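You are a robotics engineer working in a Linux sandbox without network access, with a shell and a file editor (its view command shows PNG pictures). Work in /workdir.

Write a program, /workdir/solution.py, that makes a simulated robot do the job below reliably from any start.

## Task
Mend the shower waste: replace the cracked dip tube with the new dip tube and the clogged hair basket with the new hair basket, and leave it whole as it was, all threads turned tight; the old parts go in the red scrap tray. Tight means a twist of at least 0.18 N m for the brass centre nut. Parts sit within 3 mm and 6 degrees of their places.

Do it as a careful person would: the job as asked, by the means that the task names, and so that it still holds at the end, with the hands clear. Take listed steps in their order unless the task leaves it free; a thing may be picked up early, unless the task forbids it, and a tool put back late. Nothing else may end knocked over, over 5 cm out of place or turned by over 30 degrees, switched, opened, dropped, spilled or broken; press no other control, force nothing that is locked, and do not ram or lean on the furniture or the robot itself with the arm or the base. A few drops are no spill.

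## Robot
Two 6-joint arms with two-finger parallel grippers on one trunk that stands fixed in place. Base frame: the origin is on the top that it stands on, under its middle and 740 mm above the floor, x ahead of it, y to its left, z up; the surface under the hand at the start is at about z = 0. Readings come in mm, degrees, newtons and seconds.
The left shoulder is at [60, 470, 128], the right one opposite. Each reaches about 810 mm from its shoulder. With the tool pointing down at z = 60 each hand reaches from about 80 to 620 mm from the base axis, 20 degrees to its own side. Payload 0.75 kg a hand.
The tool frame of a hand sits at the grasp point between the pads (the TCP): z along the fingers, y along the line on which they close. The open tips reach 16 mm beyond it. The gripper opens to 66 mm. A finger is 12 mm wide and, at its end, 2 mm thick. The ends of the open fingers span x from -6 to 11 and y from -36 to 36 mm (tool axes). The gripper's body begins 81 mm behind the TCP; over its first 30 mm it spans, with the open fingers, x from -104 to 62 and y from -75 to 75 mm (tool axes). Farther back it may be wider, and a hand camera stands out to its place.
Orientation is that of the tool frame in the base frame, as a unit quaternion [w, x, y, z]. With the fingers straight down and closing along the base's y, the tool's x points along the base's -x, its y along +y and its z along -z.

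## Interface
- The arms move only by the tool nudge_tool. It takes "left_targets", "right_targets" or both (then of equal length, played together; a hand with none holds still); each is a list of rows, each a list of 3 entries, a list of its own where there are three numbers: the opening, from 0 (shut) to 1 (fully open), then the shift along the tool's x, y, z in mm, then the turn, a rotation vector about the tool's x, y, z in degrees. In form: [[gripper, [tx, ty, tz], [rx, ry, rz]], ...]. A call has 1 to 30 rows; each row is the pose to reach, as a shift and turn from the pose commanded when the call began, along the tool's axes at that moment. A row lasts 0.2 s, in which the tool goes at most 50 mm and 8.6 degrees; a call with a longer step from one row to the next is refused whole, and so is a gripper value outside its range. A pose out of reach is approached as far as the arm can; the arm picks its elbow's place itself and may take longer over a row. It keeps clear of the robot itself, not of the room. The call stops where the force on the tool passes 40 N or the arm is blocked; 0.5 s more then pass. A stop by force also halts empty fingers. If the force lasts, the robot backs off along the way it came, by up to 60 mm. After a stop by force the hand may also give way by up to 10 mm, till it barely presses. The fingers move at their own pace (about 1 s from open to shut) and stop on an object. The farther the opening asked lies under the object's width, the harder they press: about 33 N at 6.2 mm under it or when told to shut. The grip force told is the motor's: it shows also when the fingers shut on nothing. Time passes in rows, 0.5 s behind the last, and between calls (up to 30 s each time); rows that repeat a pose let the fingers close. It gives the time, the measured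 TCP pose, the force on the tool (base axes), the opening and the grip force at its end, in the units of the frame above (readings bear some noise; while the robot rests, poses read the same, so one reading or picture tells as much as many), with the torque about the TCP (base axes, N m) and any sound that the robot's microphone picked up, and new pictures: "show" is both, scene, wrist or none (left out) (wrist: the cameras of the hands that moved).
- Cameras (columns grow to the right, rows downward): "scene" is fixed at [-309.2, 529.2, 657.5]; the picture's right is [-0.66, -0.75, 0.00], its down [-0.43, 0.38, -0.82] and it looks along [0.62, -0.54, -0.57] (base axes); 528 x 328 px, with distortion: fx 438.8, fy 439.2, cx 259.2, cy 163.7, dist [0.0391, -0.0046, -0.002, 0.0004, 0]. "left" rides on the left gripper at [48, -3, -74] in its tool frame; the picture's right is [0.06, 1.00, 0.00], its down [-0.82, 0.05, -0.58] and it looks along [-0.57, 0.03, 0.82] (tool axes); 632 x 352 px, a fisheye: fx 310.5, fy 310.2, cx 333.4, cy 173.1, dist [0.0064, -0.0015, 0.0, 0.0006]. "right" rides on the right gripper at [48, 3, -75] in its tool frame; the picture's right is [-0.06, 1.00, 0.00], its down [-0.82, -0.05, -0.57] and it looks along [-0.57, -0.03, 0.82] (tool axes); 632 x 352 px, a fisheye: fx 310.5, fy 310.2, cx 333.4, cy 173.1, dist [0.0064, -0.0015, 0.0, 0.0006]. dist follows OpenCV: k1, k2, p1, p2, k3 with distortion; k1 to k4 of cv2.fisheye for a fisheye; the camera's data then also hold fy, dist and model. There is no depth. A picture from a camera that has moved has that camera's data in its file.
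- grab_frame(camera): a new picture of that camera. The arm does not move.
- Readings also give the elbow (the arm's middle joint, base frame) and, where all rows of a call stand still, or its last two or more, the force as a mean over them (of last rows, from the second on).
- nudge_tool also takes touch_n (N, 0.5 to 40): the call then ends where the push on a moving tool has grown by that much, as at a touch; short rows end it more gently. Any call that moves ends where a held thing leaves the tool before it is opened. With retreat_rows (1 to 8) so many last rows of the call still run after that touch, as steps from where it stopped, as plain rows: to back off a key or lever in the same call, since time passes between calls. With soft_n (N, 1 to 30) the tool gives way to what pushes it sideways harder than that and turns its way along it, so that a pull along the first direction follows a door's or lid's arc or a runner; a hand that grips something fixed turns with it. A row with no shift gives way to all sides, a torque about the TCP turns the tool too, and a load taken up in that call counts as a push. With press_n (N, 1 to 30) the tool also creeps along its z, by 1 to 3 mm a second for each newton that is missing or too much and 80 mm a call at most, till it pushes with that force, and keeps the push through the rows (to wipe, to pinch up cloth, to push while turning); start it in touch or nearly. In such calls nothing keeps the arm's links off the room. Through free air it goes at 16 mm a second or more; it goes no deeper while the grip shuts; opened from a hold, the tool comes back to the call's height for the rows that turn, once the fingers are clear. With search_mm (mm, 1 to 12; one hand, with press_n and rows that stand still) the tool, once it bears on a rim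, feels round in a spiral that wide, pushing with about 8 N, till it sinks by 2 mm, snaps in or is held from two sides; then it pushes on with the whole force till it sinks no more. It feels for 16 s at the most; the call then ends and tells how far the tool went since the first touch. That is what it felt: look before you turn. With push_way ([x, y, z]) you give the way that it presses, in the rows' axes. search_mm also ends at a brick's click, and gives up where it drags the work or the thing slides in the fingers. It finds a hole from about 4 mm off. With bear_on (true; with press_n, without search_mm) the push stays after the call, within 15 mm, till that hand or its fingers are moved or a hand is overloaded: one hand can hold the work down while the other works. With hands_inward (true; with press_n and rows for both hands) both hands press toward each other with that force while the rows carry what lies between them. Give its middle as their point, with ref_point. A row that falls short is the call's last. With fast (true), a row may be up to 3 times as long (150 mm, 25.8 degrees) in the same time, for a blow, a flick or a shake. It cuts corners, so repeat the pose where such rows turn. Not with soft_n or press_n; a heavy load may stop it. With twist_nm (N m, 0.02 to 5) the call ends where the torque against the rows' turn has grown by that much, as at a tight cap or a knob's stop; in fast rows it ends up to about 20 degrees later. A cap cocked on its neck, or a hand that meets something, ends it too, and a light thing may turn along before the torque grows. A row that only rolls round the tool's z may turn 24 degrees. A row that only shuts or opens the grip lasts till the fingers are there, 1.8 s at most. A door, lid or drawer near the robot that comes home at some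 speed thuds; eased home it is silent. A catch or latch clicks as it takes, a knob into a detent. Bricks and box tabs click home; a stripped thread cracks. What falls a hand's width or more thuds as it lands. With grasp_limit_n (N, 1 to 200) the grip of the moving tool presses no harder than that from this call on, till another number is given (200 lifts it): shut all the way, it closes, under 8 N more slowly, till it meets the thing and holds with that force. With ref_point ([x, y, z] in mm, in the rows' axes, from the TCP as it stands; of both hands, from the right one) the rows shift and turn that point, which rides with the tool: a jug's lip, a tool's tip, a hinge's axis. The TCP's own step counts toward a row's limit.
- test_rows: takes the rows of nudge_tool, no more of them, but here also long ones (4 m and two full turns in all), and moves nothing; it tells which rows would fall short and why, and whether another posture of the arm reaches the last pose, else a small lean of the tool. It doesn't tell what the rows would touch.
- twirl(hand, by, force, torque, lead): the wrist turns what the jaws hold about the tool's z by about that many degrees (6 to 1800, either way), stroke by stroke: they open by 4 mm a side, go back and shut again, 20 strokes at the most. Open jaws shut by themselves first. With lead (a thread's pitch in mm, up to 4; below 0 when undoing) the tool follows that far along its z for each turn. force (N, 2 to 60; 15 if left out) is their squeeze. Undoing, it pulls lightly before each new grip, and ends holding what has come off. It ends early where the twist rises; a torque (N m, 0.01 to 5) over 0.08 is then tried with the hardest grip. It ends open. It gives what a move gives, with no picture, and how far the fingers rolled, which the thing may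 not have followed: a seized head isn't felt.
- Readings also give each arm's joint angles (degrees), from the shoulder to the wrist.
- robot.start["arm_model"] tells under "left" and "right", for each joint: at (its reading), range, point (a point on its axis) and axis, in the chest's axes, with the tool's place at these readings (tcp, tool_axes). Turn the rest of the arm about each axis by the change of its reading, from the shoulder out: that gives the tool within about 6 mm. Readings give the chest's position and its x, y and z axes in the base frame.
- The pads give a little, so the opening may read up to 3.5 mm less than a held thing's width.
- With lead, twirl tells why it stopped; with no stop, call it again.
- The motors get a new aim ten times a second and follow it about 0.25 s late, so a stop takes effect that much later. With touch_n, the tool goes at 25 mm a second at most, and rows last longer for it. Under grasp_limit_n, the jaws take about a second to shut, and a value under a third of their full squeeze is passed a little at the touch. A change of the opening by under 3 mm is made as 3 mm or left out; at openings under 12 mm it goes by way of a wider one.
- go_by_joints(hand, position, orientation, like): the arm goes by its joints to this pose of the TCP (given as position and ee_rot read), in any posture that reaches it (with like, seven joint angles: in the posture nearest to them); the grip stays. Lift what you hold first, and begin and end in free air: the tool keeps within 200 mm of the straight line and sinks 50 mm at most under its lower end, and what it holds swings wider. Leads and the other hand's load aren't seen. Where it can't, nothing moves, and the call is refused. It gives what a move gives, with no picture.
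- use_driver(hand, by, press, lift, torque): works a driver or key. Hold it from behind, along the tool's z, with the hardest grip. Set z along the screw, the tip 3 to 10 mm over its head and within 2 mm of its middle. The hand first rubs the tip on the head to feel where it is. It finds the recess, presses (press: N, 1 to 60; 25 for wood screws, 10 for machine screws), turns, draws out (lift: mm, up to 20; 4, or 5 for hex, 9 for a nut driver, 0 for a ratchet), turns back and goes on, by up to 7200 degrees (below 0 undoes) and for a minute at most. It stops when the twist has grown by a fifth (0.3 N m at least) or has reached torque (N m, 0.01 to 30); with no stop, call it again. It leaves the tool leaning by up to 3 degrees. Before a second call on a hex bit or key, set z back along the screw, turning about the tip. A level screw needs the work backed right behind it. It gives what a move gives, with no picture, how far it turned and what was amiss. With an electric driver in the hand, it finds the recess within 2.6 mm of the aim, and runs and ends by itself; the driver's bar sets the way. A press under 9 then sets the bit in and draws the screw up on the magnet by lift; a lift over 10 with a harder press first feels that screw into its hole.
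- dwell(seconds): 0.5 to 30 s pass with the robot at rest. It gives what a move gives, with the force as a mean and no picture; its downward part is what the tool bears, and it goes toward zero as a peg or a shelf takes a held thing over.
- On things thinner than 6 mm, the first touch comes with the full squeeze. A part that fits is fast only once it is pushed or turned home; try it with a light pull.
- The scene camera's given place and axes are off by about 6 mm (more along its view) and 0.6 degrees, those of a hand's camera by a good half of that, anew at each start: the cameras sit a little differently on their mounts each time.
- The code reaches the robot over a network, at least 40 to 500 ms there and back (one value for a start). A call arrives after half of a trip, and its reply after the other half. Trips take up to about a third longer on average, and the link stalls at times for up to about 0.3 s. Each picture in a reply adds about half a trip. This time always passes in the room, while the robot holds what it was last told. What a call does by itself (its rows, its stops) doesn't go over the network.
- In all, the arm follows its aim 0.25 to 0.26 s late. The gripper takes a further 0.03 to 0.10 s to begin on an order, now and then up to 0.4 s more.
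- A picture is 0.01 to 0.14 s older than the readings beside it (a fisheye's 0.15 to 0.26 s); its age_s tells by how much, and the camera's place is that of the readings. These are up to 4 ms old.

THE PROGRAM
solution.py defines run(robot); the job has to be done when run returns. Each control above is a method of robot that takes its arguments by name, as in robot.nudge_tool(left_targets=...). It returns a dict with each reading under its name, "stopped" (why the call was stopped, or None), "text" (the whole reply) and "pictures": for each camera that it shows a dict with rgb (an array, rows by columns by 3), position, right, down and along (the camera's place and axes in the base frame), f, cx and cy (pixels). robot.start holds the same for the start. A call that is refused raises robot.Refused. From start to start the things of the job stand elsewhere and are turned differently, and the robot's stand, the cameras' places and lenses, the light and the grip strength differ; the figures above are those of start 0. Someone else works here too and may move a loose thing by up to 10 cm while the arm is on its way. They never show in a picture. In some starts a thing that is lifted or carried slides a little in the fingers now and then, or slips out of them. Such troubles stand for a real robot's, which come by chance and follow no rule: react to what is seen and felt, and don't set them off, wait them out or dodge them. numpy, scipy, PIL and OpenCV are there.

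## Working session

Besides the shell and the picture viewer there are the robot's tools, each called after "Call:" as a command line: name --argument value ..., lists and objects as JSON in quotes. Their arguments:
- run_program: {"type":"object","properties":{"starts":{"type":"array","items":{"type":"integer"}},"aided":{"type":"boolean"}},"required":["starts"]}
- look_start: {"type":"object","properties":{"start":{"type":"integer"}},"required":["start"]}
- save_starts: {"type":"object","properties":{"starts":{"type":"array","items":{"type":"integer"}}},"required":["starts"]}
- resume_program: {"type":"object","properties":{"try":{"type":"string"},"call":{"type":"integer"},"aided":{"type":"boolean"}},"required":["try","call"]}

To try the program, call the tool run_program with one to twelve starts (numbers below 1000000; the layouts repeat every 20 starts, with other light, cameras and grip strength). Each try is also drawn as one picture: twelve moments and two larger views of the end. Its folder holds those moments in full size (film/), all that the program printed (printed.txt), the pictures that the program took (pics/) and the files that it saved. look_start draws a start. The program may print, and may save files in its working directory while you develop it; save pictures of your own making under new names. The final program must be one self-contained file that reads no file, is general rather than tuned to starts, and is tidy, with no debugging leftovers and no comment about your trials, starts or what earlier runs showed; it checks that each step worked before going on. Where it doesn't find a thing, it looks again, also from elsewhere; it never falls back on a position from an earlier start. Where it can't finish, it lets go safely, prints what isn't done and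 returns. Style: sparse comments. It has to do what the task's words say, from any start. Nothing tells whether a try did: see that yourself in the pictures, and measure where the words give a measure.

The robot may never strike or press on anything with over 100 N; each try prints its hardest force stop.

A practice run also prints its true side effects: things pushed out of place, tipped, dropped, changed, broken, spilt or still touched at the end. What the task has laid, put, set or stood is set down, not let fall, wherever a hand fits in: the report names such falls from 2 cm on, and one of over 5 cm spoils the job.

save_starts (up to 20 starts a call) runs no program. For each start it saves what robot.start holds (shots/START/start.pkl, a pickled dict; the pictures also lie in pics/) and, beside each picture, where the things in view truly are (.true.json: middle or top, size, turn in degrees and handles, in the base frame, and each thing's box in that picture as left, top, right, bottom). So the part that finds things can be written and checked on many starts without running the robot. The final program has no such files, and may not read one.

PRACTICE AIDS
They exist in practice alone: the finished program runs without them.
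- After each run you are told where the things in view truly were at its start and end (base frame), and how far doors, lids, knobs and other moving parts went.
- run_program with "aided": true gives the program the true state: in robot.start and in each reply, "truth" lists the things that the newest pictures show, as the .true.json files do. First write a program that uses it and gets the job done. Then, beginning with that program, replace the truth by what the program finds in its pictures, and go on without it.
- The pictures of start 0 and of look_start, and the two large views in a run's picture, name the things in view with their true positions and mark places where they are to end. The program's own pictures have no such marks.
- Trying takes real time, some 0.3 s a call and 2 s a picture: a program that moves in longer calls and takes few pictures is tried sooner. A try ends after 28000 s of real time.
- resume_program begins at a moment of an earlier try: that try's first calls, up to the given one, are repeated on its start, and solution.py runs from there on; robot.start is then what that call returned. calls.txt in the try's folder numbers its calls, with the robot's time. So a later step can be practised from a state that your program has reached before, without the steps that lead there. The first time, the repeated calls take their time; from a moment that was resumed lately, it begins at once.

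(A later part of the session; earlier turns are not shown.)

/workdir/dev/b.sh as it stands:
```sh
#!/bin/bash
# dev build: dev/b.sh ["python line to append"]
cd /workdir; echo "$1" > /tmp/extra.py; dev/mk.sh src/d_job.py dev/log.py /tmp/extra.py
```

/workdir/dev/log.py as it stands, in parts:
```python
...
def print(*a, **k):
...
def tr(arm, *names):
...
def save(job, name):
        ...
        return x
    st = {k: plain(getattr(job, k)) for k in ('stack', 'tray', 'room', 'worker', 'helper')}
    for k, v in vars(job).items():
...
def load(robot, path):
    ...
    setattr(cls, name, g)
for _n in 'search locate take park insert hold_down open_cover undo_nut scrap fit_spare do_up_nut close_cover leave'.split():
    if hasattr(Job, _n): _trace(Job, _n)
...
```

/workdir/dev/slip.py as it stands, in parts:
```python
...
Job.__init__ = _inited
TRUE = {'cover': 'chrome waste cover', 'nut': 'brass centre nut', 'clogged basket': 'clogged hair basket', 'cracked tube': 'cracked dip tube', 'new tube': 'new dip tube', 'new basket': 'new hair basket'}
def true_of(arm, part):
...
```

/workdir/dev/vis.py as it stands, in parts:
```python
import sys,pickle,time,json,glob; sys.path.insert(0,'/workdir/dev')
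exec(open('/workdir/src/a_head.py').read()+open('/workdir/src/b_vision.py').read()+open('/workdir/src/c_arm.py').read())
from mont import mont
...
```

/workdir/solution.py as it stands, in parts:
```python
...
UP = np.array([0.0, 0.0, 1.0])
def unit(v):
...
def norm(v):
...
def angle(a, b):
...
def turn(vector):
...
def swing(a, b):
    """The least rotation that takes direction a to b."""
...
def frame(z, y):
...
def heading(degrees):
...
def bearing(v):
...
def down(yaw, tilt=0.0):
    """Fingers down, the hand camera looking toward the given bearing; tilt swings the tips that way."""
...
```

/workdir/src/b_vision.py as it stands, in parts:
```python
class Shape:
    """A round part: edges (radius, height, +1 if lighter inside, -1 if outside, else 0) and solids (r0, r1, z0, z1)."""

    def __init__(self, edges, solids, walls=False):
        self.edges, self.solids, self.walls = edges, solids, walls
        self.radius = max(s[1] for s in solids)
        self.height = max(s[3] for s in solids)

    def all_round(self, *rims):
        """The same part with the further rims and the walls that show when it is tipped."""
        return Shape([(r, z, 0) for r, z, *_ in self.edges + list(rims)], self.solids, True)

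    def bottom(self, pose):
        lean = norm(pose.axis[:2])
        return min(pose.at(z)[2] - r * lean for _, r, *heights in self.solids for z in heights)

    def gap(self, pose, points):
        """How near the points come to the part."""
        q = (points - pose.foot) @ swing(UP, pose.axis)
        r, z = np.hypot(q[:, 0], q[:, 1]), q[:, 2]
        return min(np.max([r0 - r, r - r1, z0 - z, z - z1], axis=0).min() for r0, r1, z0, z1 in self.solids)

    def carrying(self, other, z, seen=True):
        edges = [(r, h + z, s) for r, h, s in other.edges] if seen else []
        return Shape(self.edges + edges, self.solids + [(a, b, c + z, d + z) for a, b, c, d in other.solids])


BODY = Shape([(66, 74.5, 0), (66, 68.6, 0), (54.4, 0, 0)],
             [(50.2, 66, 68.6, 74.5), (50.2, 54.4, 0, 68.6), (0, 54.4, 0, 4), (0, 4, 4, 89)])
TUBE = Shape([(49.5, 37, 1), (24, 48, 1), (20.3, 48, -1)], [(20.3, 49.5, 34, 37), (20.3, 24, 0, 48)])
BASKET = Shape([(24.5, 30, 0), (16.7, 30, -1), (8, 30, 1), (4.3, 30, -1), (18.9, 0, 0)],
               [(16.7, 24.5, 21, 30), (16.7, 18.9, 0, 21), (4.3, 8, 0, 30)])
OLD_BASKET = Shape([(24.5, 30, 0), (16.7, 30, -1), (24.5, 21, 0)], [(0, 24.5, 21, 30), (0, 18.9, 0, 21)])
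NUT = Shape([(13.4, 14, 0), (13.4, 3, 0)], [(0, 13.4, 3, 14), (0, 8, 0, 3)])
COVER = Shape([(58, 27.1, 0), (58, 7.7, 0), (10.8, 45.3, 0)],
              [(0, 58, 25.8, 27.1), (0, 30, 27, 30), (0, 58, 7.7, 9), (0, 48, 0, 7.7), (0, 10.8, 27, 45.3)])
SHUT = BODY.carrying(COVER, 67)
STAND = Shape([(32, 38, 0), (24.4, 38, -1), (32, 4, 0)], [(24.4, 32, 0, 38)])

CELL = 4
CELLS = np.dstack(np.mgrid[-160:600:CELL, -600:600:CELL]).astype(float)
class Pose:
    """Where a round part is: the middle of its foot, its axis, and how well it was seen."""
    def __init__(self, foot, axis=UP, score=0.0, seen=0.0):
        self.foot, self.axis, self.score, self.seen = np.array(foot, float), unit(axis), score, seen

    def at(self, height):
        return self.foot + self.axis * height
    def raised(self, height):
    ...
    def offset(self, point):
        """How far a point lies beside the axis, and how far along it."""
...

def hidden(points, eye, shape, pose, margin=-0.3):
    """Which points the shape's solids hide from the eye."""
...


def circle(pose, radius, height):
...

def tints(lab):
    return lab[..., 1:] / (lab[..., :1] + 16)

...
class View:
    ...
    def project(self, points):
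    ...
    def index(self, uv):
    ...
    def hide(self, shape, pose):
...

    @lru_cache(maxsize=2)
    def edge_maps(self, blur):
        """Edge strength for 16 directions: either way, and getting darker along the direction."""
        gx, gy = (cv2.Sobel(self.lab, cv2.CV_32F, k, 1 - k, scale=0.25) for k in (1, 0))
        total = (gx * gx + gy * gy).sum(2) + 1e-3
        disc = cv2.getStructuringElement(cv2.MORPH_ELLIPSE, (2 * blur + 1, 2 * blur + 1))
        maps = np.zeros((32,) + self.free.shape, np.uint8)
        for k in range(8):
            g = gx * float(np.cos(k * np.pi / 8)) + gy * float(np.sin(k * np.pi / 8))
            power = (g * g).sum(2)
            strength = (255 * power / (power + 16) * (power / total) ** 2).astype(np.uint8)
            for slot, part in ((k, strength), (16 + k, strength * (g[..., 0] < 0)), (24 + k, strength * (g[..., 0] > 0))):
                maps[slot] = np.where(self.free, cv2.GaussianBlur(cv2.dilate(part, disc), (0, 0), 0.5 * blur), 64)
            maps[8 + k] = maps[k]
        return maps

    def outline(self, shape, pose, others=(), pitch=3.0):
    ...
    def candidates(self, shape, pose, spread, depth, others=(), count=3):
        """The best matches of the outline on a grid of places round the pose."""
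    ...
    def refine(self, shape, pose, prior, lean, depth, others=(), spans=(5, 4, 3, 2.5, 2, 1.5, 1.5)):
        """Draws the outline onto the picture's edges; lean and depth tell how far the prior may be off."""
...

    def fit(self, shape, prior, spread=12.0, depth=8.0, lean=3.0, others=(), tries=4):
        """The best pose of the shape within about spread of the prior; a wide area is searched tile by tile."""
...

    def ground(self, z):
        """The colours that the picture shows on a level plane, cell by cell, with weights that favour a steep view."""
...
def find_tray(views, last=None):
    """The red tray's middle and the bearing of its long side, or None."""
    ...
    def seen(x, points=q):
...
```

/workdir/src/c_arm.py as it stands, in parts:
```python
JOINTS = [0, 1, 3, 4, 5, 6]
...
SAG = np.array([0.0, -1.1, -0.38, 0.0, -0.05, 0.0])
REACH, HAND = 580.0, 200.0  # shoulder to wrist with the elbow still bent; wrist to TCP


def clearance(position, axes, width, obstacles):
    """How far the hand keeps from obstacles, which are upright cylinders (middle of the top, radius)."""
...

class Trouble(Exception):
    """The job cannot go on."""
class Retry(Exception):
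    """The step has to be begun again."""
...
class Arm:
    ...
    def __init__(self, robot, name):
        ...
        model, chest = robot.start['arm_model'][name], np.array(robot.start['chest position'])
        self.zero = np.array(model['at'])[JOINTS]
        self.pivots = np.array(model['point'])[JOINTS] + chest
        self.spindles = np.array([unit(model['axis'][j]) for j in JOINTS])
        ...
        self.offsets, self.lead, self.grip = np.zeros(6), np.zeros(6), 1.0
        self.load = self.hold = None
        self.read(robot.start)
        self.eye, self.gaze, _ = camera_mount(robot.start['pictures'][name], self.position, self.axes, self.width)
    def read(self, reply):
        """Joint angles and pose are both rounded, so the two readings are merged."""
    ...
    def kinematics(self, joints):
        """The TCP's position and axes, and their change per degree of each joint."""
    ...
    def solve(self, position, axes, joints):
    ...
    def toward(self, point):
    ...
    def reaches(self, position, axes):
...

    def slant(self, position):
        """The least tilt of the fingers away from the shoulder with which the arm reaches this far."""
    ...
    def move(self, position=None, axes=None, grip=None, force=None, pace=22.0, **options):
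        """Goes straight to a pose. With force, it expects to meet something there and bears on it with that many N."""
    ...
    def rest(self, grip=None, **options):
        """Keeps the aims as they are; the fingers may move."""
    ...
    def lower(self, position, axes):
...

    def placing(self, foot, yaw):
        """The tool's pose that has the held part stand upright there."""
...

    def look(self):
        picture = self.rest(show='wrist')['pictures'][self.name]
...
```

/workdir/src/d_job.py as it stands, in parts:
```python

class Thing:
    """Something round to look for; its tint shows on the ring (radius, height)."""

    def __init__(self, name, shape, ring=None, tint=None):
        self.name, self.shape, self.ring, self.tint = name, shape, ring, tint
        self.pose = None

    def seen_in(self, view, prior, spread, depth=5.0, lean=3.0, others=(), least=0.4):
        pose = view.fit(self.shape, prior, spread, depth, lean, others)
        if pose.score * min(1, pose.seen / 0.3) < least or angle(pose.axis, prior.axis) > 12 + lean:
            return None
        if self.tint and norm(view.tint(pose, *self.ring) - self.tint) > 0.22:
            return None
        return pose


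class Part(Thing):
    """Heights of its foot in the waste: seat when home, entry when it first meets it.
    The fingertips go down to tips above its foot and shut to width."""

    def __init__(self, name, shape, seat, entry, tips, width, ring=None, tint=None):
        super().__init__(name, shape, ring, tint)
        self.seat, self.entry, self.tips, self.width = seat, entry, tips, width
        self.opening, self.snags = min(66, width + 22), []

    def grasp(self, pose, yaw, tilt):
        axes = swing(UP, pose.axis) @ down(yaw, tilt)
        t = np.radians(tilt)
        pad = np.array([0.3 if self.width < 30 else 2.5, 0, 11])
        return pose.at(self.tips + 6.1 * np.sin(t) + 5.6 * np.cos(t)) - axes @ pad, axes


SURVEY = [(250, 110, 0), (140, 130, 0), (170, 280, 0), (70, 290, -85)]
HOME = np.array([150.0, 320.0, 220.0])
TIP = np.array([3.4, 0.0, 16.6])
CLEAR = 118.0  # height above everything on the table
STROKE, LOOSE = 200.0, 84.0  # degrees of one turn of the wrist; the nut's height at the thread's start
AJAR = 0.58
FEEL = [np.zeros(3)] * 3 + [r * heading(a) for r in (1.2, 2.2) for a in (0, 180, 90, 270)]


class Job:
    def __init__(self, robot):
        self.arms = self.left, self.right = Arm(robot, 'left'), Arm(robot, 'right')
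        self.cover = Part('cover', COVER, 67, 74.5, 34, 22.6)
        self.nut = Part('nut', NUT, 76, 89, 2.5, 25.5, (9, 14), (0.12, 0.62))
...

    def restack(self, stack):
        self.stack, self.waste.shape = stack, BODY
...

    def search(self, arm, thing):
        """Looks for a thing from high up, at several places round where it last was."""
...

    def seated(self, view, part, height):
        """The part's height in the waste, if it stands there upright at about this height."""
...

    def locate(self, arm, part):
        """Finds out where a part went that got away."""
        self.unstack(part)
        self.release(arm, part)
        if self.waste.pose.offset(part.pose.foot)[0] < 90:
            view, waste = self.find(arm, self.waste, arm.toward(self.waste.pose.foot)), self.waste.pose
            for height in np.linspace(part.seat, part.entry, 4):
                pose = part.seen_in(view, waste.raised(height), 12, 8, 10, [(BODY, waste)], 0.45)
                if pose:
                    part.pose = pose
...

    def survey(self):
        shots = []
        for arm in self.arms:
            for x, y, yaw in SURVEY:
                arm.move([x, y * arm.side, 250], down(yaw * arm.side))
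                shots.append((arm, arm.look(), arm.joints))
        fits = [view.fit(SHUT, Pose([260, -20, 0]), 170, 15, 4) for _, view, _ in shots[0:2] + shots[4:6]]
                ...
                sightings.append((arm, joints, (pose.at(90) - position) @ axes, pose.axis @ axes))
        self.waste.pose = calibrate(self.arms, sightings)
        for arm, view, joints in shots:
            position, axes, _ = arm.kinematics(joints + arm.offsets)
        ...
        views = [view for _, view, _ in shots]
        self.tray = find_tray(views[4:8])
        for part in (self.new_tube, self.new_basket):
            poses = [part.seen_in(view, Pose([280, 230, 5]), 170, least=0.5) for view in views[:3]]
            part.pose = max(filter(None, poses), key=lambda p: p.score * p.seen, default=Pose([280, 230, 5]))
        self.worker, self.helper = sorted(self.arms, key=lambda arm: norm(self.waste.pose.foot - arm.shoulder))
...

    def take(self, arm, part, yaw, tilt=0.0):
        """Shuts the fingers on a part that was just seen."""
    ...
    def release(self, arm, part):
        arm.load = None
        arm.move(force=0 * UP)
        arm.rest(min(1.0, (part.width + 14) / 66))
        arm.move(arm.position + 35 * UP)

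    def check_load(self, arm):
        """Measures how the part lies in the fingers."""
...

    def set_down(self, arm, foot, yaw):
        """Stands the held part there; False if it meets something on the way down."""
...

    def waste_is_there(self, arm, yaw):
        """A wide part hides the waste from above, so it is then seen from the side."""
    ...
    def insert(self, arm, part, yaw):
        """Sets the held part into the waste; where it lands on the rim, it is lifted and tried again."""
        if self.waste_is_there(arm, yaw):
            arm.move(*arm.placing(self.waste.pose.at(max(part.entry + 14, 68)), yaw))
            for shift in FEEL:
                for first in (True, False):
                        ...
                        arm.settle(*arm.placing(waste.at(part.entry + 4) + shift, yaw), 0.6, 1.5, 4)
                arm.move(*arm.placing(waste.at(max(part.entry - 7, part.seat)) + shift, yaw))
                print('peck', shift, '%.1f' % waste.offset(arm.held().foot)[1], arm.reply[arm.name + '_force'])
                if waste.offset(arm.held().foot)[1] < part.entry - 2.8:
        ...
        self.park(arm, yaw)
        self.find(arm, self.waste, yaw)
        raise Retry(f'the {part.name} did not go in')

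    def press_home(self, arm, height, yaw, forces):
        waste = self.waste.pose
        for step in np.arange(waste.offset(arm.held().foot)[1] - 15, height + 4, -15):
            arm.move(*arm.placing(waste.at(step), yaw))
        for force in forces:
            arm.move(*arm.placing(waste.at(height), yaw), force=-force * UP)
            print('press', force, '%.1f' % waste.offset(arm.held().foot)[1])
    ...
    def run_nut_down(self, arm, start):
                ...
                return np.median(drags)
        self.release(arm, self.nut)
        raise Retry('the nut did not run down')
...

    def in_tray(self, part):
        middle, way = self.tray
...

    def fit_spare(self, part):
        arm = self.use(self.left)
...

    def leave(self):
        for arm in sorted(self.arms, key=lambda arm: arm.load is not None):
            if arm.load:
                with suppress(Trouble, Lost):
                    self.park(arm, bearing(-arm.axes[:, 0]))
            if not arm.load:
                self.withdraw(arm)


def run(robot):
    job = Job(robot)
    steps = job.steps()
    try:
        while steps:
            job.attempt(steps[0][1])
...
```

View /tmp/m.png

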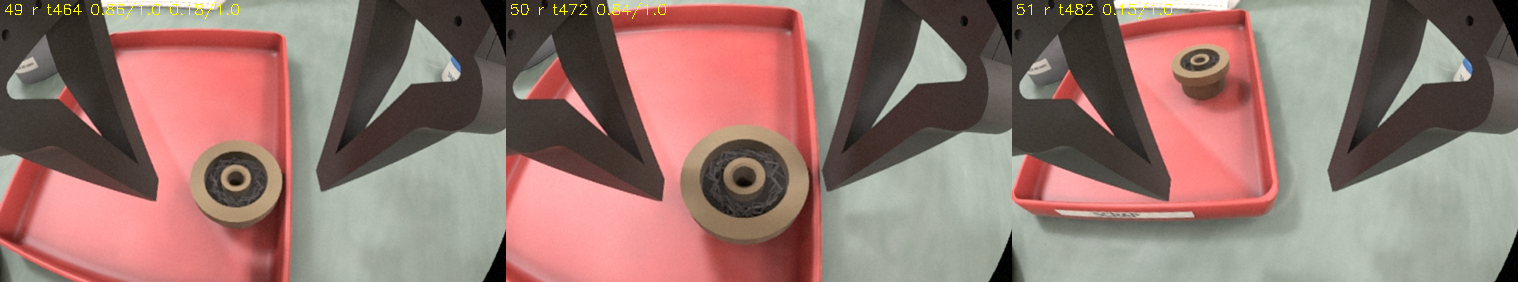

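```bash
cd /workdir && mkdir -p old && cp -r src old/src_038 && python3 - <<'E'
def sub(f,a,b,n=1):
    s=open(f).read(); assert s.count(a)>=1,(f,a); open(f,'w').write(s.replace(a,b,n))
def cut(f,a,b,new):
    s=open(f).read(); i=s.index(a); j=s.index(b,i); open(f,'w').write(s[:i]+new+s[j:])
f='src/b_vision.py'
cut(f,'class Shape:','CELL = 4','''class Shape:
    """A round part: edges (radius, height, +1 if lighter inside, -1 if outside, else 0), solids (r0, r1, z0, z1)
    and further rims (radius, height) that show when it is tipped."""

    def __init__(self, edges, solids, rims=(), walls=False):
        self.edges, self.solids, self.rims, self.walls = edges, solids, rims, walls
        self.radius = max(s[1] for s in solids)
        self.height = max(s[3] for s in solids)

    def carrying(self, other, z, seen=True):
        edges = [(r, h + z, s) for r, h, s in other.edges] if seen else []
        return Shape(self.edges + edges, self.solids + [(a, b, c + z, d + z) for a, b, c, d in other.solids])

    def all_round(self):
        return Shape([(r, z, 0) for r, z, *_ in (*self.edges, *self.rims)], self.solids, walls=True)

    def extent(self, pose):
        """The heights of its lowest and its highest point."""
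        heights = [pose.at(z)[2] + r * norm(pose.axis[:2]) * side for _, r, *ends in self.solids for z in ends for side in (1, -1)]
        return min(heights), max(heights)

    def gap(self, pose, points):
        q = (points - pose.foot) @ swing(UP, pose.axis)
        r, z = np.hypot(q[:, 0], q[:, 1]), q[:, 2]
        return min(np.max([r0 - r, r - r1, z0 - z, z - z1], axis=0).min() for r0, r1, z0, z1 in self.solids)


BODY = Shape([(66, 74.5, 0), (66, 68.6, 0), (54.4, 0, 0)],
             [(50.2, 66, 68.6, 74.5), (50.2, 54.4, 0, 68.6), (0, 54.4, 0, 4), (0, 4, 4, 89)])
TUBE = Shape([(49.5, 37, 1), (24, 48, 1), (20.3, 48, -1)], [(20.3, 49.5, 34, 37), (20.3, 24, 0, 48)],
             [(49.5, 34), (24, 0), (20.3, 0)])
BASKET = Shape([(24.5, 30, 0), (16.7, 30, -1), (8, 30, 1), (4.3, 30, -1), (18.9, 0, 0)],
               [(16.7, 24.5, 21, 30), (16.7, 18.9, 0, 21), (4.3, 8, 0, 30)], [(24.5, 21)])
OLD_BASKET = Shape([(24.5, 30, 0), (16.7, 30, -1), (24.5, 21, 0)], [(0, 24.5, 21, 30), (0, 18.9, 0, 21)], [(18.9, 0), (8, 30)])
NUT = Shape([(13.4, 14, 0), (13.4, 3, 0)], [(0, 13.4, 3, 14), (0, 8, 0, 3)],
            [(4.7, 14), (5.3, 0)] * 2)  # its hole counts double: it tells top from bottom
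COVER = Shape([(58, 27.1, 0), (58, 7.7, 0), (10.8, 45.3, 0)],
              [(0, 58, 25.8, 27.1), (0, 30, 27, 30), (0, 58, 7.7, 9), (0, 48, 0, 7.7), (0, 10.8, 27, 45.3)])
SHUT = BODY.carrying(COVER, 67)
STAND = Shape([(32, 38, 0), (24.4, 38, -1), (32, 4, 0)], [(24.4, 32, 0, 38)])
SNAG = Shape([], [(0, 8, -40, 3)])

''')
sub(f,'''unit(axis), score, seen
''','''unit(axis), score, seen
        self.tipped = angle(axis, UP) > 6
''')
sub(f,'''def tints(lab):''','''def tiles(spread):
    """Covers a wide area with squares: their middles and how far each reaches."""
    n = max(0, int(np.ceil((spread - 30) / 50)))
    middles = np.mgrid[-n:n + 1, -n:n + 1, 0:1].reshape(3, -1).T * 50.0
    return [(middle, 26 if n else spread) for middle in middles if norm(middle) < spread + 30]


def tints(lab):''')
cut(f,'    def fit(self','    def ground(self','''    def fit(self, shape, prior, spread=12.0, depth=8.0, lean=3.0, others=()):
        """The best pose of the shape within about spread of the prior."""
        found = [pose for shift, reach in tiles(spread)
                 for pose in self.candidates(shape, Pose(prior.foot + shift, prior.axis), reach, depth, others)]
        found = sorted(found, key=lambda p: -p.score)[:4 + int(spread / 50)] + [prior]
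        fits = [self.refine(shape, p, prior, lean, depth, others) for p in found]
        return max(fits, key=lambda p: p.score * min(1, p.seen / 0.4))

    def guesses(self, shape, tint, middle, spread, depth, step, others):
        """Likely poses of a shape that may lie any way up, the best first; its axis is tried every step degrees."""
        axes = [turn(tilt * heading(way)) @ UP for tilt in range(0, 181, step)
                for way in np.linspace(0, 360, max(1, round(360 * np.sin(np.radians(tilt)) / step)), endpoint=False)]
        found = [pose for shift, reach in tiles(spread) for axis in axes
                 for pose in self.candidates(shape, Pose(middle + shift - axis * shape.height / 2, axis), reach, depth, others, 1)]
        found = sorted((p for p in found if shape.extent(p)[0] > -15), key=lambda p: -p.score)[:500]
        found = sorted(found, key=lambda p: -p.score * self.share(shape, p, tint))[:16]
        fits = [self.refine(shape, p, p, 20, 15, others) for p in found]
        return sorted(fits, key=lambda p: -self.merit(shape, p, tint))

    def share(self, shape, pose, tint):
        """How much of the part shows this colour, regardless of brightness."""
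        if tint is None:
            return 1.0
        points = np.vstack([circle(pose, r - 1.5, z) for _, r, z0, z1 in shape.solids for z in (z0 + 1, z1 - 1)])
        at = self.index(self.project(points))
        off = np.linalg.norm(tints(self.lab[at][self.free[at] > 0]) - tint, axis=1)
        return float((off < 0.13 + 0.25 * norm(tint)).sum() / (len(off) + 1))

    def merit(self, shape, pose, tint):
        return pose.score * min(1, pose.seen / 0.3) * min(1, self.share(shape, pose, tint) / 0.5)

''')
f='src/c_arm.py'
cut(f,'def clearance(','class Trouble','''@lru_cache
def hand_points(width):
    """Points on the fingers and on the underside of the gripper's body, in the tool frame."""
    z = np.linspace(16.6, -45, 18)
    back, front, thick = (np.interp(z, [-45, -32, -12, 16.6], v) for v in ([-15, -11, -7, -2], [27, 25, 17, 8.6], [42, 14, 7, 1.5]))
    half = np.vstack([np.column_stack([x, width / 2 + y, z]) for x in (back, front) for y in (thick, 0 * z)]
                     + [np.mgrid[-104:67:17, 0:76:25, -81:-80].reshape(3, -1).T])
    return np.vstack([half, half * [1, -1, 1]])


def upheld(position, axes, steepest):
    """Whether the tool tilts by no more than that, with its body above the trays' walls."""
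    return angle(axes[:, 2], -UP) <= steepest and min((position + axes @ [x, 0, -81])[2] for x in (-104, 66)) > 33


''')
sub(f,'''        self.zero = np.array(model['at'])[JOINTS]
''','''        self.zero, self.ranges = np.array(model['at'])[JOINTS], np.array(model['range'])[JOINTS]
''')
sub(f,'''        self.load = self.hold = None
''','''        self.load, self.hold, self.lean = None, None, 0
''')
sub(f,'''    def slant(self, position):''','''    def manages(self, position, axes):
        """Whether the joints take this pose with travel to spare."""
        joints = self.solve(position, axes, self.joints)
        spare = np.minimum(joints - self.ranges[:, 0], self.ranges[:, 1] - joints)
        return self.reaches(position, axes) and norm(self.kinematics(joints)[0] - position) < 2 and (spare > SPARE).all()

    def slant(self, position):''')
sub(f,'''REACH, HAND''','''SPARE = np.array([10, 10, 20, 10, 10, 10])
REACH, HAND''')
cut(f,'    def placing(self','    def look(self','''    def placing(self, spot, yaw):
        """The tool's pose that has the held part rest on that spot, at the lean that the grip asks for."""
        shape, pose = self.load.shape, leaning(yaw, self.lean)
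        axes = down(yaw, self.lean + np.degrees(np.arctan2(-self.hold.axis[0], -self.hold.axis[2])))
        axes = swing(axes @ self.hold.axis, pose.axis) @ axes
        return spot - np.r_[pose.at(shape.height / 2)[:2], shape.extent(pose)[0]] - axes @ self.hold.foot, axes

''')
sub('src/b_vision.py','''def hidden(''','''def leaning(yaw, lean):
    return Pose(0 * UP, -down(yaw, lean)[:, 2])


def hidden(''')

f='src/d_job.py'
cut(f,'class Thing:','SURVEY =','''class Thing:
    """Something round to look for."""

    def __init__(self, name, shape, tint=None):
        self.name, self.shape, self.tint, self.pose = name, shape, tint, None

    def middle(self):
        return self.pose.at(self.shape.height / 2)

    def top(self):
        return np.r_[self.middle()[:2], self.shape.extent(self.pose)[1]]

    def seen_in(self, view, prior, spread, depth=5.0, lean=3.0, others=(), least=0.4):
        pose = view.fit(self.shape.all_round() if prior.tipped else self.shape, prior, spread, depth, lean, others)
        return pose if view.merit(self.shape, pose, self.tint) > least and angle(pose.axis, prior.axis) < 12 + lean else None


class Part(Thing):
    """Heights of its foot in the waste: seat when home, entry when it first meets it.
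    The fingers shut to width; their tips come to tips[0] above its foot, or to tips[1] from the foot's side."""

    def __init__(self, name, shape, seat, entry, tips, width, tint=None, steepest=57):
        super().__init__(name, shape, tint)
        self.seat, self.entry, self.tips, self.width, self.steepest = seat, entry, tips, width, steepest
        self.opening, self.snags, self.fallen = min(66, width + 20), [], False

    def grasp(self, pose, yaw, tilt):
        """The tool's pose for a grip; yaw and tilt are taken in the part's own axes."""
        axes = swing(UP, pose.axis) @ down(yaw, tilt)
        sin, cos = np.sin(np.radians(tilt)), np.cos(np.radians(tilt))
        height = self.tips[int(cos < 0)] + np.copysign(6.1 * sin, cos) + 5.6 * cos
        return pose.at(height) - axes @ [0.3 if self.width < 30 else 2.5, 0, 11], axes

    @lru_cache(maxsize=None)
    def lean(self, tilt):
        """The least lean at which the part can be set down from a grip of this tilt."""
        for lean in sorted(range(-175, 180, 5), key=abs):
            pose = leaning(0, lean)
            position, axes = self.grasp(pose, 0, tilt)
            if upheld(position - self.shape.extent(pose)[0] * UP, axes, self.steepest):
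                return lean
        return 180


''')
cut(f,"        self.cover = Part(","    def restack",'''        self.cover = Part('cover', COVER, 67, 74.5, [34, 44], 22.6)
        self.nut = Part('nut', NUT, 76, 89, [2.5, 12], 25.5, (0.05, 0.52))
        self.old_basket = Part('clogged basket', OLD_BASKET, 45, 89, [23.5, 28], 47.5, (0.08, 0.29), 32)
        self.old_tube = Part('cracked tube', TUBE, 18, 40.5, [38.5, 20], 47.5, (0.03, 0.33), 32)
        self.new_tube = Part('new tube', TUBE, 18, 40.5, [38.5, 20], 47.5, (0.0, 0.04))
        self.new_basket = Part('new basket', BASKET, 45, 89, [22, 28], 47, (-0.3, -0.1))
        self.waste = Thing('waste', SHUT)
        self.stack = [self.old_tube, self.old_basket, self.nut, self.cover]
        self.parts = self.stack + [self.new_tube, self.new_basket]
        self.tray = self.room = self.worker = self.helper = None
        self.surveys, self.filled = 0, None

''')
cut(f,"    def search(self","    def seated(self",'''    def examine(self, arm, part, middle):
        """Measures from three sides how a part lies; None if it is not there."""
        shape, others = part.shape.all_round(), [(self.waste.shape, self.waste.pose)]
        gap = max(55 + shape.radius / 2, 135 - middle[2] if self.waste.pose.offset(middle)[0] < 160 else 0)
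        views = [self.peek(arm, middle, arm.toward(middle) + swivel, gap) for swivel in (-55, 55, 0)]
        rated = []
        for guess in [guess for view in views for guess in view.guesses(shape, part.tint, middle, 22, 25, 30, others)[:3]]:
            for pose in (guess, Pose(guess.at(17), -guess.axis)) if part is self.nut else (guess,):
                fits = [view.fit(shape, pose, 4, 5, 8, others) for view in views]
                merits = [view.merit(shape, fit, part.tint) for view, fit in zip(views, fits)]
                rated.append((np.mean(merits), fits[np.argmax(merits)]))
        merit, pose = max(rated, key=lambda entry: entry[0], default=(0, None))
        print('examined', round(merit, 2), pose and (pose.at(shape.height / 2), round(angle(pose.axis, UP)))); tr(arm, TRUE[part.name])
        return pose if merit > 0.42 else None

    def search(self, arm, thing):
        """Looks for a thing from high up, at several places round where it last was."""
        last, others = np.r_[thing.pose.foot[:2], 50], [(BODY, self.waste.pose)]
        way = arm.toward(last)
        for shift in [0 * UP] + [r * heading(way + a) for r, angles in ((90, (180, 90, -90)), (180, (135, -135, 45, -45))) for a in angles]:
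            point = last + shift
            point[0] = np.clip(point[0], 150 - abs(point[1]) / 1.2, 400)
            view = self.peek(arm, point, way, 180)
            pose = thing.seen_in(view, Pose(point - 48 * UP), 170, 8, 4, least=0.5)
            if pose and thing is self.waste:
                return Pose(pose.foot)
            if thing is not self.waste:
                shape = thing.shape.all_round()
                guesses = [pose] if pose else view.guesses(shape, thing.tint, point, 150, 45, 36, others)[:1]
                for guess in guesses:
                    pose = view.merit(shape, guess, thing.tint) > 0.3 and self.examine(arm, thing, guess.at(shape.height / 2))
                    if pose:
                        return pose
        raise Trouble(f'the {thing.name} was not found')

    def find(self, arm, thing, yaw):
        """Brings the hand over a thing and measures where it is."""
        for _ in range(4):
            view, last = self.peek(arm, thing.top(), yaw), thing.pose
            flat = thing in (self.waste, self.nut, self.cover)
            pose = thing.seen_in(view, last if last.tipped else Pose(last.foot), 25, 3, 0.5 if flat else 3)
            thing.pose = pose or self.search(arm, thing)
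            if pose and norm(pose.foot - last.foot) < 18:
                return view
        raise Trouble(f'the {thing.name} was not seen clearly')

''')
cut(f,"    def locate(self","    def survey(self",'''    def locate(self, arm, part):
        """Finds out where a part went that got away. On the waste's axis, the nut or the cover may be fast."""
        self.unstack(part)
        self.release(arm)
        part.pose, part.fallen = self.search(arm, part), True
        if part in (self.nut, self.cover) and not part.pose.tipped and self.waste.pose.offset(part.pose.foot)[0] < 4:
            self.restack(self.stack + [part])

''')
sub(f,'''        shots = []
        for arm in self.arms:
            for x, y, yaw in SURVEY:
                arm.move([x, y * arm.side, 250], down(yaw * arm.side))
''','''        shots, shift = [], min(40, 25 * self.surveys) * heading(150 * self.surveys)
        self.surveys += 1
        for arm in self.arms:
            for x, y, yaw in SURVEY:
                arm.move(shift + [x, y * arm.side, 250], down(yaw * arm.side))
''')
sub(f,'''        for arm in self.arms:
            way = arm.toward(waste.foot)
            for swivel''','''        if waste.score < 0.35:
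            raise Retry('the waste was not found')
        for arm in self.arms:
            way = arm.toward(waste.foot)
            for swivel''')
sub(f,'''        self.waste.pose = calibrate(self.arms, sightings)
''','''        print('survey', round(waste.score, 2), [sum(s[0] is arm for s in sightings) for arm in self.arms])
        if min(sum(arm is seer for seer, *_ in sightings) for arm in self.arms) < 3:
            raise Retry('the waste was not seen clearly')
        self.waste.pose = calibrate(self.arms, sightings)
''')
sub(f,'''        self.tray = find_tray(views[4:8])
''','''        self.tray = find_tray(views[4:8])
        if not self.tray:
            raise Retry('the red tray was not found')
''')
cut(f,"    def take(self","    def check_load",'''    def clearance(self, part, position, axes, others=()):
        """How far the hand keeps from all but this part while its fingers open and shut."""
        points = position + np.vstack([hand_points(width) for width in (part.opening, part.width + 6)]) @ axes.T
        things = [self.waste] + [other for other in self.parts if other is not part and other not in self.stack]
        wall = (abs((points - self.tray[0]) @ turn(self.tray[1] * UP))[:, :2] - [118, 98]).max(1)
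        return min([shape.gap(pose, points) for shape, pose in [*others, *((thing.shape, thing.pose) for thing in things)]]
                   + [np.maximum(abs(wall) - 6, points[:, 2] - 28).min()])

    def choose_grip(self, arm, part, yaw, tilt, others):
        """The yaw and tilt nearest to these that keep the hand clear and bring a tipped part most nearly upright."""
        floor, options = np.clip(part.shape.extent(part.pose)[0], 0, 5), []
        for way in (bearing(part.pose.axis) if part.pose.tipped else yaw) + np.arange(0, 360, 15):
            for slope in range(tilt - 180, tilt + 180, 5):
                position, axes = part.grasp(part.pose, way, slope)
                swivel = angle(axes[:, 1], heading(yaw + 90))
                if swivel < 110 and upheld(position, axes, max(tilt + 1, part.steepest)):
                    points = position + hand_points(part.width + 4) @ axes.T
                    if part.shape.gap(part.pose, points) > 0.5 and points[:, 2].min() > floor:
                        cost = abs(slope - tilt) / 6 + angle(axes[:, 2], -UP) / 8 + abs(part.lean(slope)) / 6 + swivel / 100
                        options.append((cost - 2 * min(5, self.clearance(part, position, axes, others)), way, slope))
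        for cost, way, slope in sorted(options):
            if arm.manages(*part.grasp(part.pose, way, slope)):
                print('grip cost %.1f way %.0f slope %d lean %d tool %.0f' % (cost, way - yaw, slope, part.lean(slope), angle(part.grasp(part.pose, way, slope)[1][:, 2], -UP)))
                return way, slope
        raise Retry(f'the {part.name} lies where it cannot be gripped')

    def take(self, arm, part, yaw, tilt=0):
        """Shuts the fingers on a part that was just seen."""
        for _ in range(3):
            position, axes = part.grasp(part.pose, yaw, tilt)
            above = position + max(22, part.top()[2] - position[2] + 28) * UP
            if not self.travel(arm, above, axes, part.opening / 66):
                break
            arm.settle(above, axes, 1.5, 4, 2)
            if not arm.lower(position, axes):
                part.snags += [Pose(arm.position + arm.axes @ (TIP + [0, side * arm.width / 2, 0])) for side in (1, -1)]
                break
            arm.settle(position, axes, 1.0, 1.0, 3)
            pose = part.seen_in(arm.look(), part.pose, 6, 2, 1.5, least=0.3)
            if pose is None:
                break
            part.pose = Pose(pose.foot, part.pose.axis)
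            miss = part.grasp(part.pose, yaw, tilt)[0] - arm.position
            if norm(miss[:2]) < 2.5 and abs(miss[2]) < 2:
                arm.keep(part.pose)
                arm.hold.foot[1] = 0
                arm.rest(0.0)
                if abs(arm.width - part.width) < 4:
                    arm.load, arm.lean, part.snags = part, part.lean(tilt), []
                    return
                break
        self.release(arm)
        raise Retry(f'the {part.name} could not be gripped')

    def pick_up(self, arm, part, yaw, tilt=0):
        """Lifts a loose part however it lies; False if the grip had to be a crooked one."""
        stand = self.find(arm, part, yaw).fit(STAND, Pose(part.pose.foot * [1, 1, 0]), 80, 1, 0.5)
        others = [(SNAG, snag) for snag in part.snags] + [(STAND, stand)] * (stand.score > 0.42)
        tilt = max(tilt, arm.slant(part.pose.foot * [1, 1, 0] + (CLEAR + 40) * UP))
        way, slope = self.choose_grip(arm, part, yaw, tilt, others)
        self.take(arm, part, way, slope)
        arm.move(arm.position + 20 * UP)
        arm.move(arm.position + 30 * UP)
        return -10 <= slope - tilt <= 15

    def fetch(self, arm, part, yaw, tilt=0):
        """Gets a loose part upright into the fingers; a tipped one is first stood up on the table."""
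        for _ in range(4):
            if self.pick_up(arm, part, yaw, tilt):
                return
            self.park(arm, yaw)
            part.pose = self.examine(arm, part, part.middle()) or self.search(arm, part)
        raise Trouble(f'the {part.name} could not be stood up')

    def release(self, arm):
        arm.load, arm.lean = None, 0
        arm.move(force=0 * UP)
        arm.rest(arm.grip or min(1.0, (arm.width + 14) / 66))
        arm.move(arm.position - 35 * arm.axes[:, 2])

''')
cut(f,"    def set_down(self","    def waste_is_there",'''    def set_down(self, arm, spot, yaw):
        """Lays the held part there; False if it meets something on the way down."""
        if not self.travel(arm, *arm.placing(spot + 60 * UP, yaw)):
            return False
        self.check_load(arm)
        if not arm.lower(*arm.placing(spot + 7 * UP, yaw)):
            arm.move(*arm.placing(spot + 80 * UP, yaw))
            return False
        arm.move(*arm.placing(spot, yaw), force=-3 * UP)
        pose = arm.held()
        arm.load.pose = pose if arm.lean else Pose(np.r_[pose.foot[:2], spot[2]])
        self.release(arm)
        return True

    def park(self, arm, yaw):
        """Stands the held part on the bare table between the arm's foot and the post."""
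        def distance(point):
            return np.linalg.norm(CELLS - point[:2], axis=2)

        part, room = arm.load, np.minimum(self.room, distance(self.waste.pose.foot) - BODY.radius)
        for other in self.parts:
            if other is not part and other not in self.stack:
                room = np.minimum(room, distance(other.middle()) - other.shape.radius)
        cost = distance(np.array([70, 200 * arm.side])) + 10 * np.maximum(0, max(part.shape.radius + 20, 45) - room)
        cost[(distance(0 * UP) < 150) | (abs(distance(arm.shoulder) - 350) > 125) | (room < part.shape.radius + 5)] = np.inf
        while np.isfinite(cost.min()):
            spot = np.r_[CELLS.reshape(-1, 2)[cost.argmin()], 0]
            ways = [way for way in yaw + np.array([0, 40, -40, 80, -80])
                    if self.clearance(part, *arm.placing(spot, way)) > 5 and arm.manages(*arm.placing(spot, way))]
            print('spot', spot, room.flat[cost.argmin()], np.array(ways) - yaw)
            if ways and self.set_down(arm, spot, ways[0]):
                return
            cost[distance(spot) < (60 if ways else 25)] = np.inf
        raise Trouble(f'there is no room for the {part.name}')

''')
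sub(f,'''        if self.waste_is_there(arm, yaw):
            arm.move(*arm.placing(self.waste.pose.at(max(part.entry + 14, 68)), yaw))
''','''        if self.waste_is_there(arm, yaw) and arm.lower(*arm.placing(self.waste.pose.at(max(part.entry + 14, 68)), yaw)):
''')
sub(f,'''                arm.move(*arm.placing(waste.at(max(part.entry - 7, part.seat)) + shift, yaw))
''','''                if waste.offset(arm.held().foot)[1] > part.entry + 10:
                    break
                arm.move(*arm.placing(waste.at(max(part.entry - 7, part.seat)) + shift, yaw))
''')
s=open(f).read().replace('self.release(arm, part)','self.release(arm)').replace('self.release(arm, self.nut)','self.release(arm)'); open(f,'w').write(s)
sub(f,'''        self.find(arm, self.waste, yaw)
        self.fetch(arm, part, yaw)
        self.insert(arm, part, yaw)
        for force''','''        self.find(arm, self.waste, yaw)
        if part in self.stack:
            part.pose = self.waste.pose.raised(part.seat + 1)
            self.take(arm, part, yaw)
            self.unstack(part)
        else:
            self.fetch(arm, part, yaw)
            self.insert(arm, part, yaw)
        for force''')
sub(f,'''        arm.load = None
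        self.restack(self.stack + [part])
''','''        arm.load = None
        self.restack(self.stack + [part])
        if angle(arm.axes[:, 2], -UP) > 3:
            arm.rest(AJAR)
            arm.move(*part.grasp(self.waste.pose.raised(LOOSE), yaw, 0))
''')
cut(f,"    def in_tray(self","    def fit_spare",'''    def tray_place(self, part):
        """Where a part lies along and across the tray, or None if it does not lie in it."""
        place = ((part.middle() - self.tray[0]) @ turn(self.tray[1] * UP))[:2]
        return place if (abs(place) < [105, 85]).all() and part.shape.extent(part.pose)[0] < 12 else None

    def lay_in_tray(self, arm, part):
        places = np.array([(along, across) for across in (0, 35, -35) for along in (-50, 50)])
        if self.filled is not None:
            places = sorted(places, key=lambda place: -min(95, norm(place - self.filled)))
        for attempt in range(8):
            place = np.r_[places[attempt // 2], 0]
            spot = self.tray[0] + turn(self.tray[1] * UP) @ place
            yaw = arm.toward(spot)
            aside = 2.4 * part.shape.radius * (-1) ** attempt * heading(yaw - 90)
            self.travel(arm, *arm.placing(spot + (CLEAR + 12 * attempt) * UP + aside - 40 * heading(yaw), yaw))
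            view = self.check_load(arm)
            view.hide(part.shape, arm.held())
            tray = find_tray([view], self.tray)
            print('tray', self.tray, tray)
            if tray:
                self.tray, seen = tray, tray[0] + turn(tray[1] * UP) @ place
                if norm(seen - spot) < 25 and self.set_down(arm, seen, yaw):
                    return
        raise Trouble('no place was found in the tray')

    def scrap(self, part):
        arm = self.use(self.right)
        if part in self.stack:
            yaw = arm.toward(self.waste.pose.foot)
            self.find(arm, self.waste, yaw)
            part.pose = self.waste.pose.raised(part.seat)
            self.take(arm, part, yaw, arm.slant(self.waste.pose.at(CLEAR + 40)))
            if not self.lift_out(arm, part):
                self.release(arm)
                part.tips[0] += 1
                raise Retry(f'the {part.name} is stuck')
        elif part.fallen or self.tray_place(part) is None:
            part.fallen = False
            self.pick_up(arm, part, arm.toward(part.pose.foot))
        if arm.load:
            self.lay_in_tray(arm, part)
        view = self.peek(arm, part.top(), arm.toward(part.pose.foot), 150)
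        self.tray = find_tray([view], self.tray) or self.tray
        if not part.seen_in(view, part.pose, 15):
            part.pose = self.search(arm, part)
        if self.tray_place(part) is None:
            raise Retry(f'the {part.name} is not in the tray')
        self.filled = self.tray_place(part)

''')
cut(f,"    def leave(self","def run(robot)",'''    def leave(self):
        for arm in sorted(self.arms, key=lambda arm: arm.load is not None):
            with suppress(Trouble, Lost):
                if arm.load:
                    self.park(arm, bearing(-arm.axes[:, 0]))
            with suppress(Lost):
                if arm.load:
                    arm.lower(arm.position * [1, 1, 0], arm.axes)
            if not arm.grip:
                self.release(arm)
            self.withdraw(arm)


''')
# dev
s=open('dev/slip.py').read(); i=s.index('TRUE = {'); j=s.index('\n',i)+1
open('dev/slip.py','w').write(s[:i]+s[j:]); open('dev/log.py','a').write(s[i:j])
sub('dev/log.py',"('stack', 'tray', 'room', 'worker', 'helper')","('stack', 'tray', 'room', 'worker', 'helper', 'filled')")
sub('dev/log.py',"'search locate take","'search examine pick_up locate take")
E
sed -i 's/^/ /;s/^ //' src/d_job.py; dev/b.sh; python3 -m pyflakes solution.py 2>/dev/null | head
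```

```text
(no output)
```

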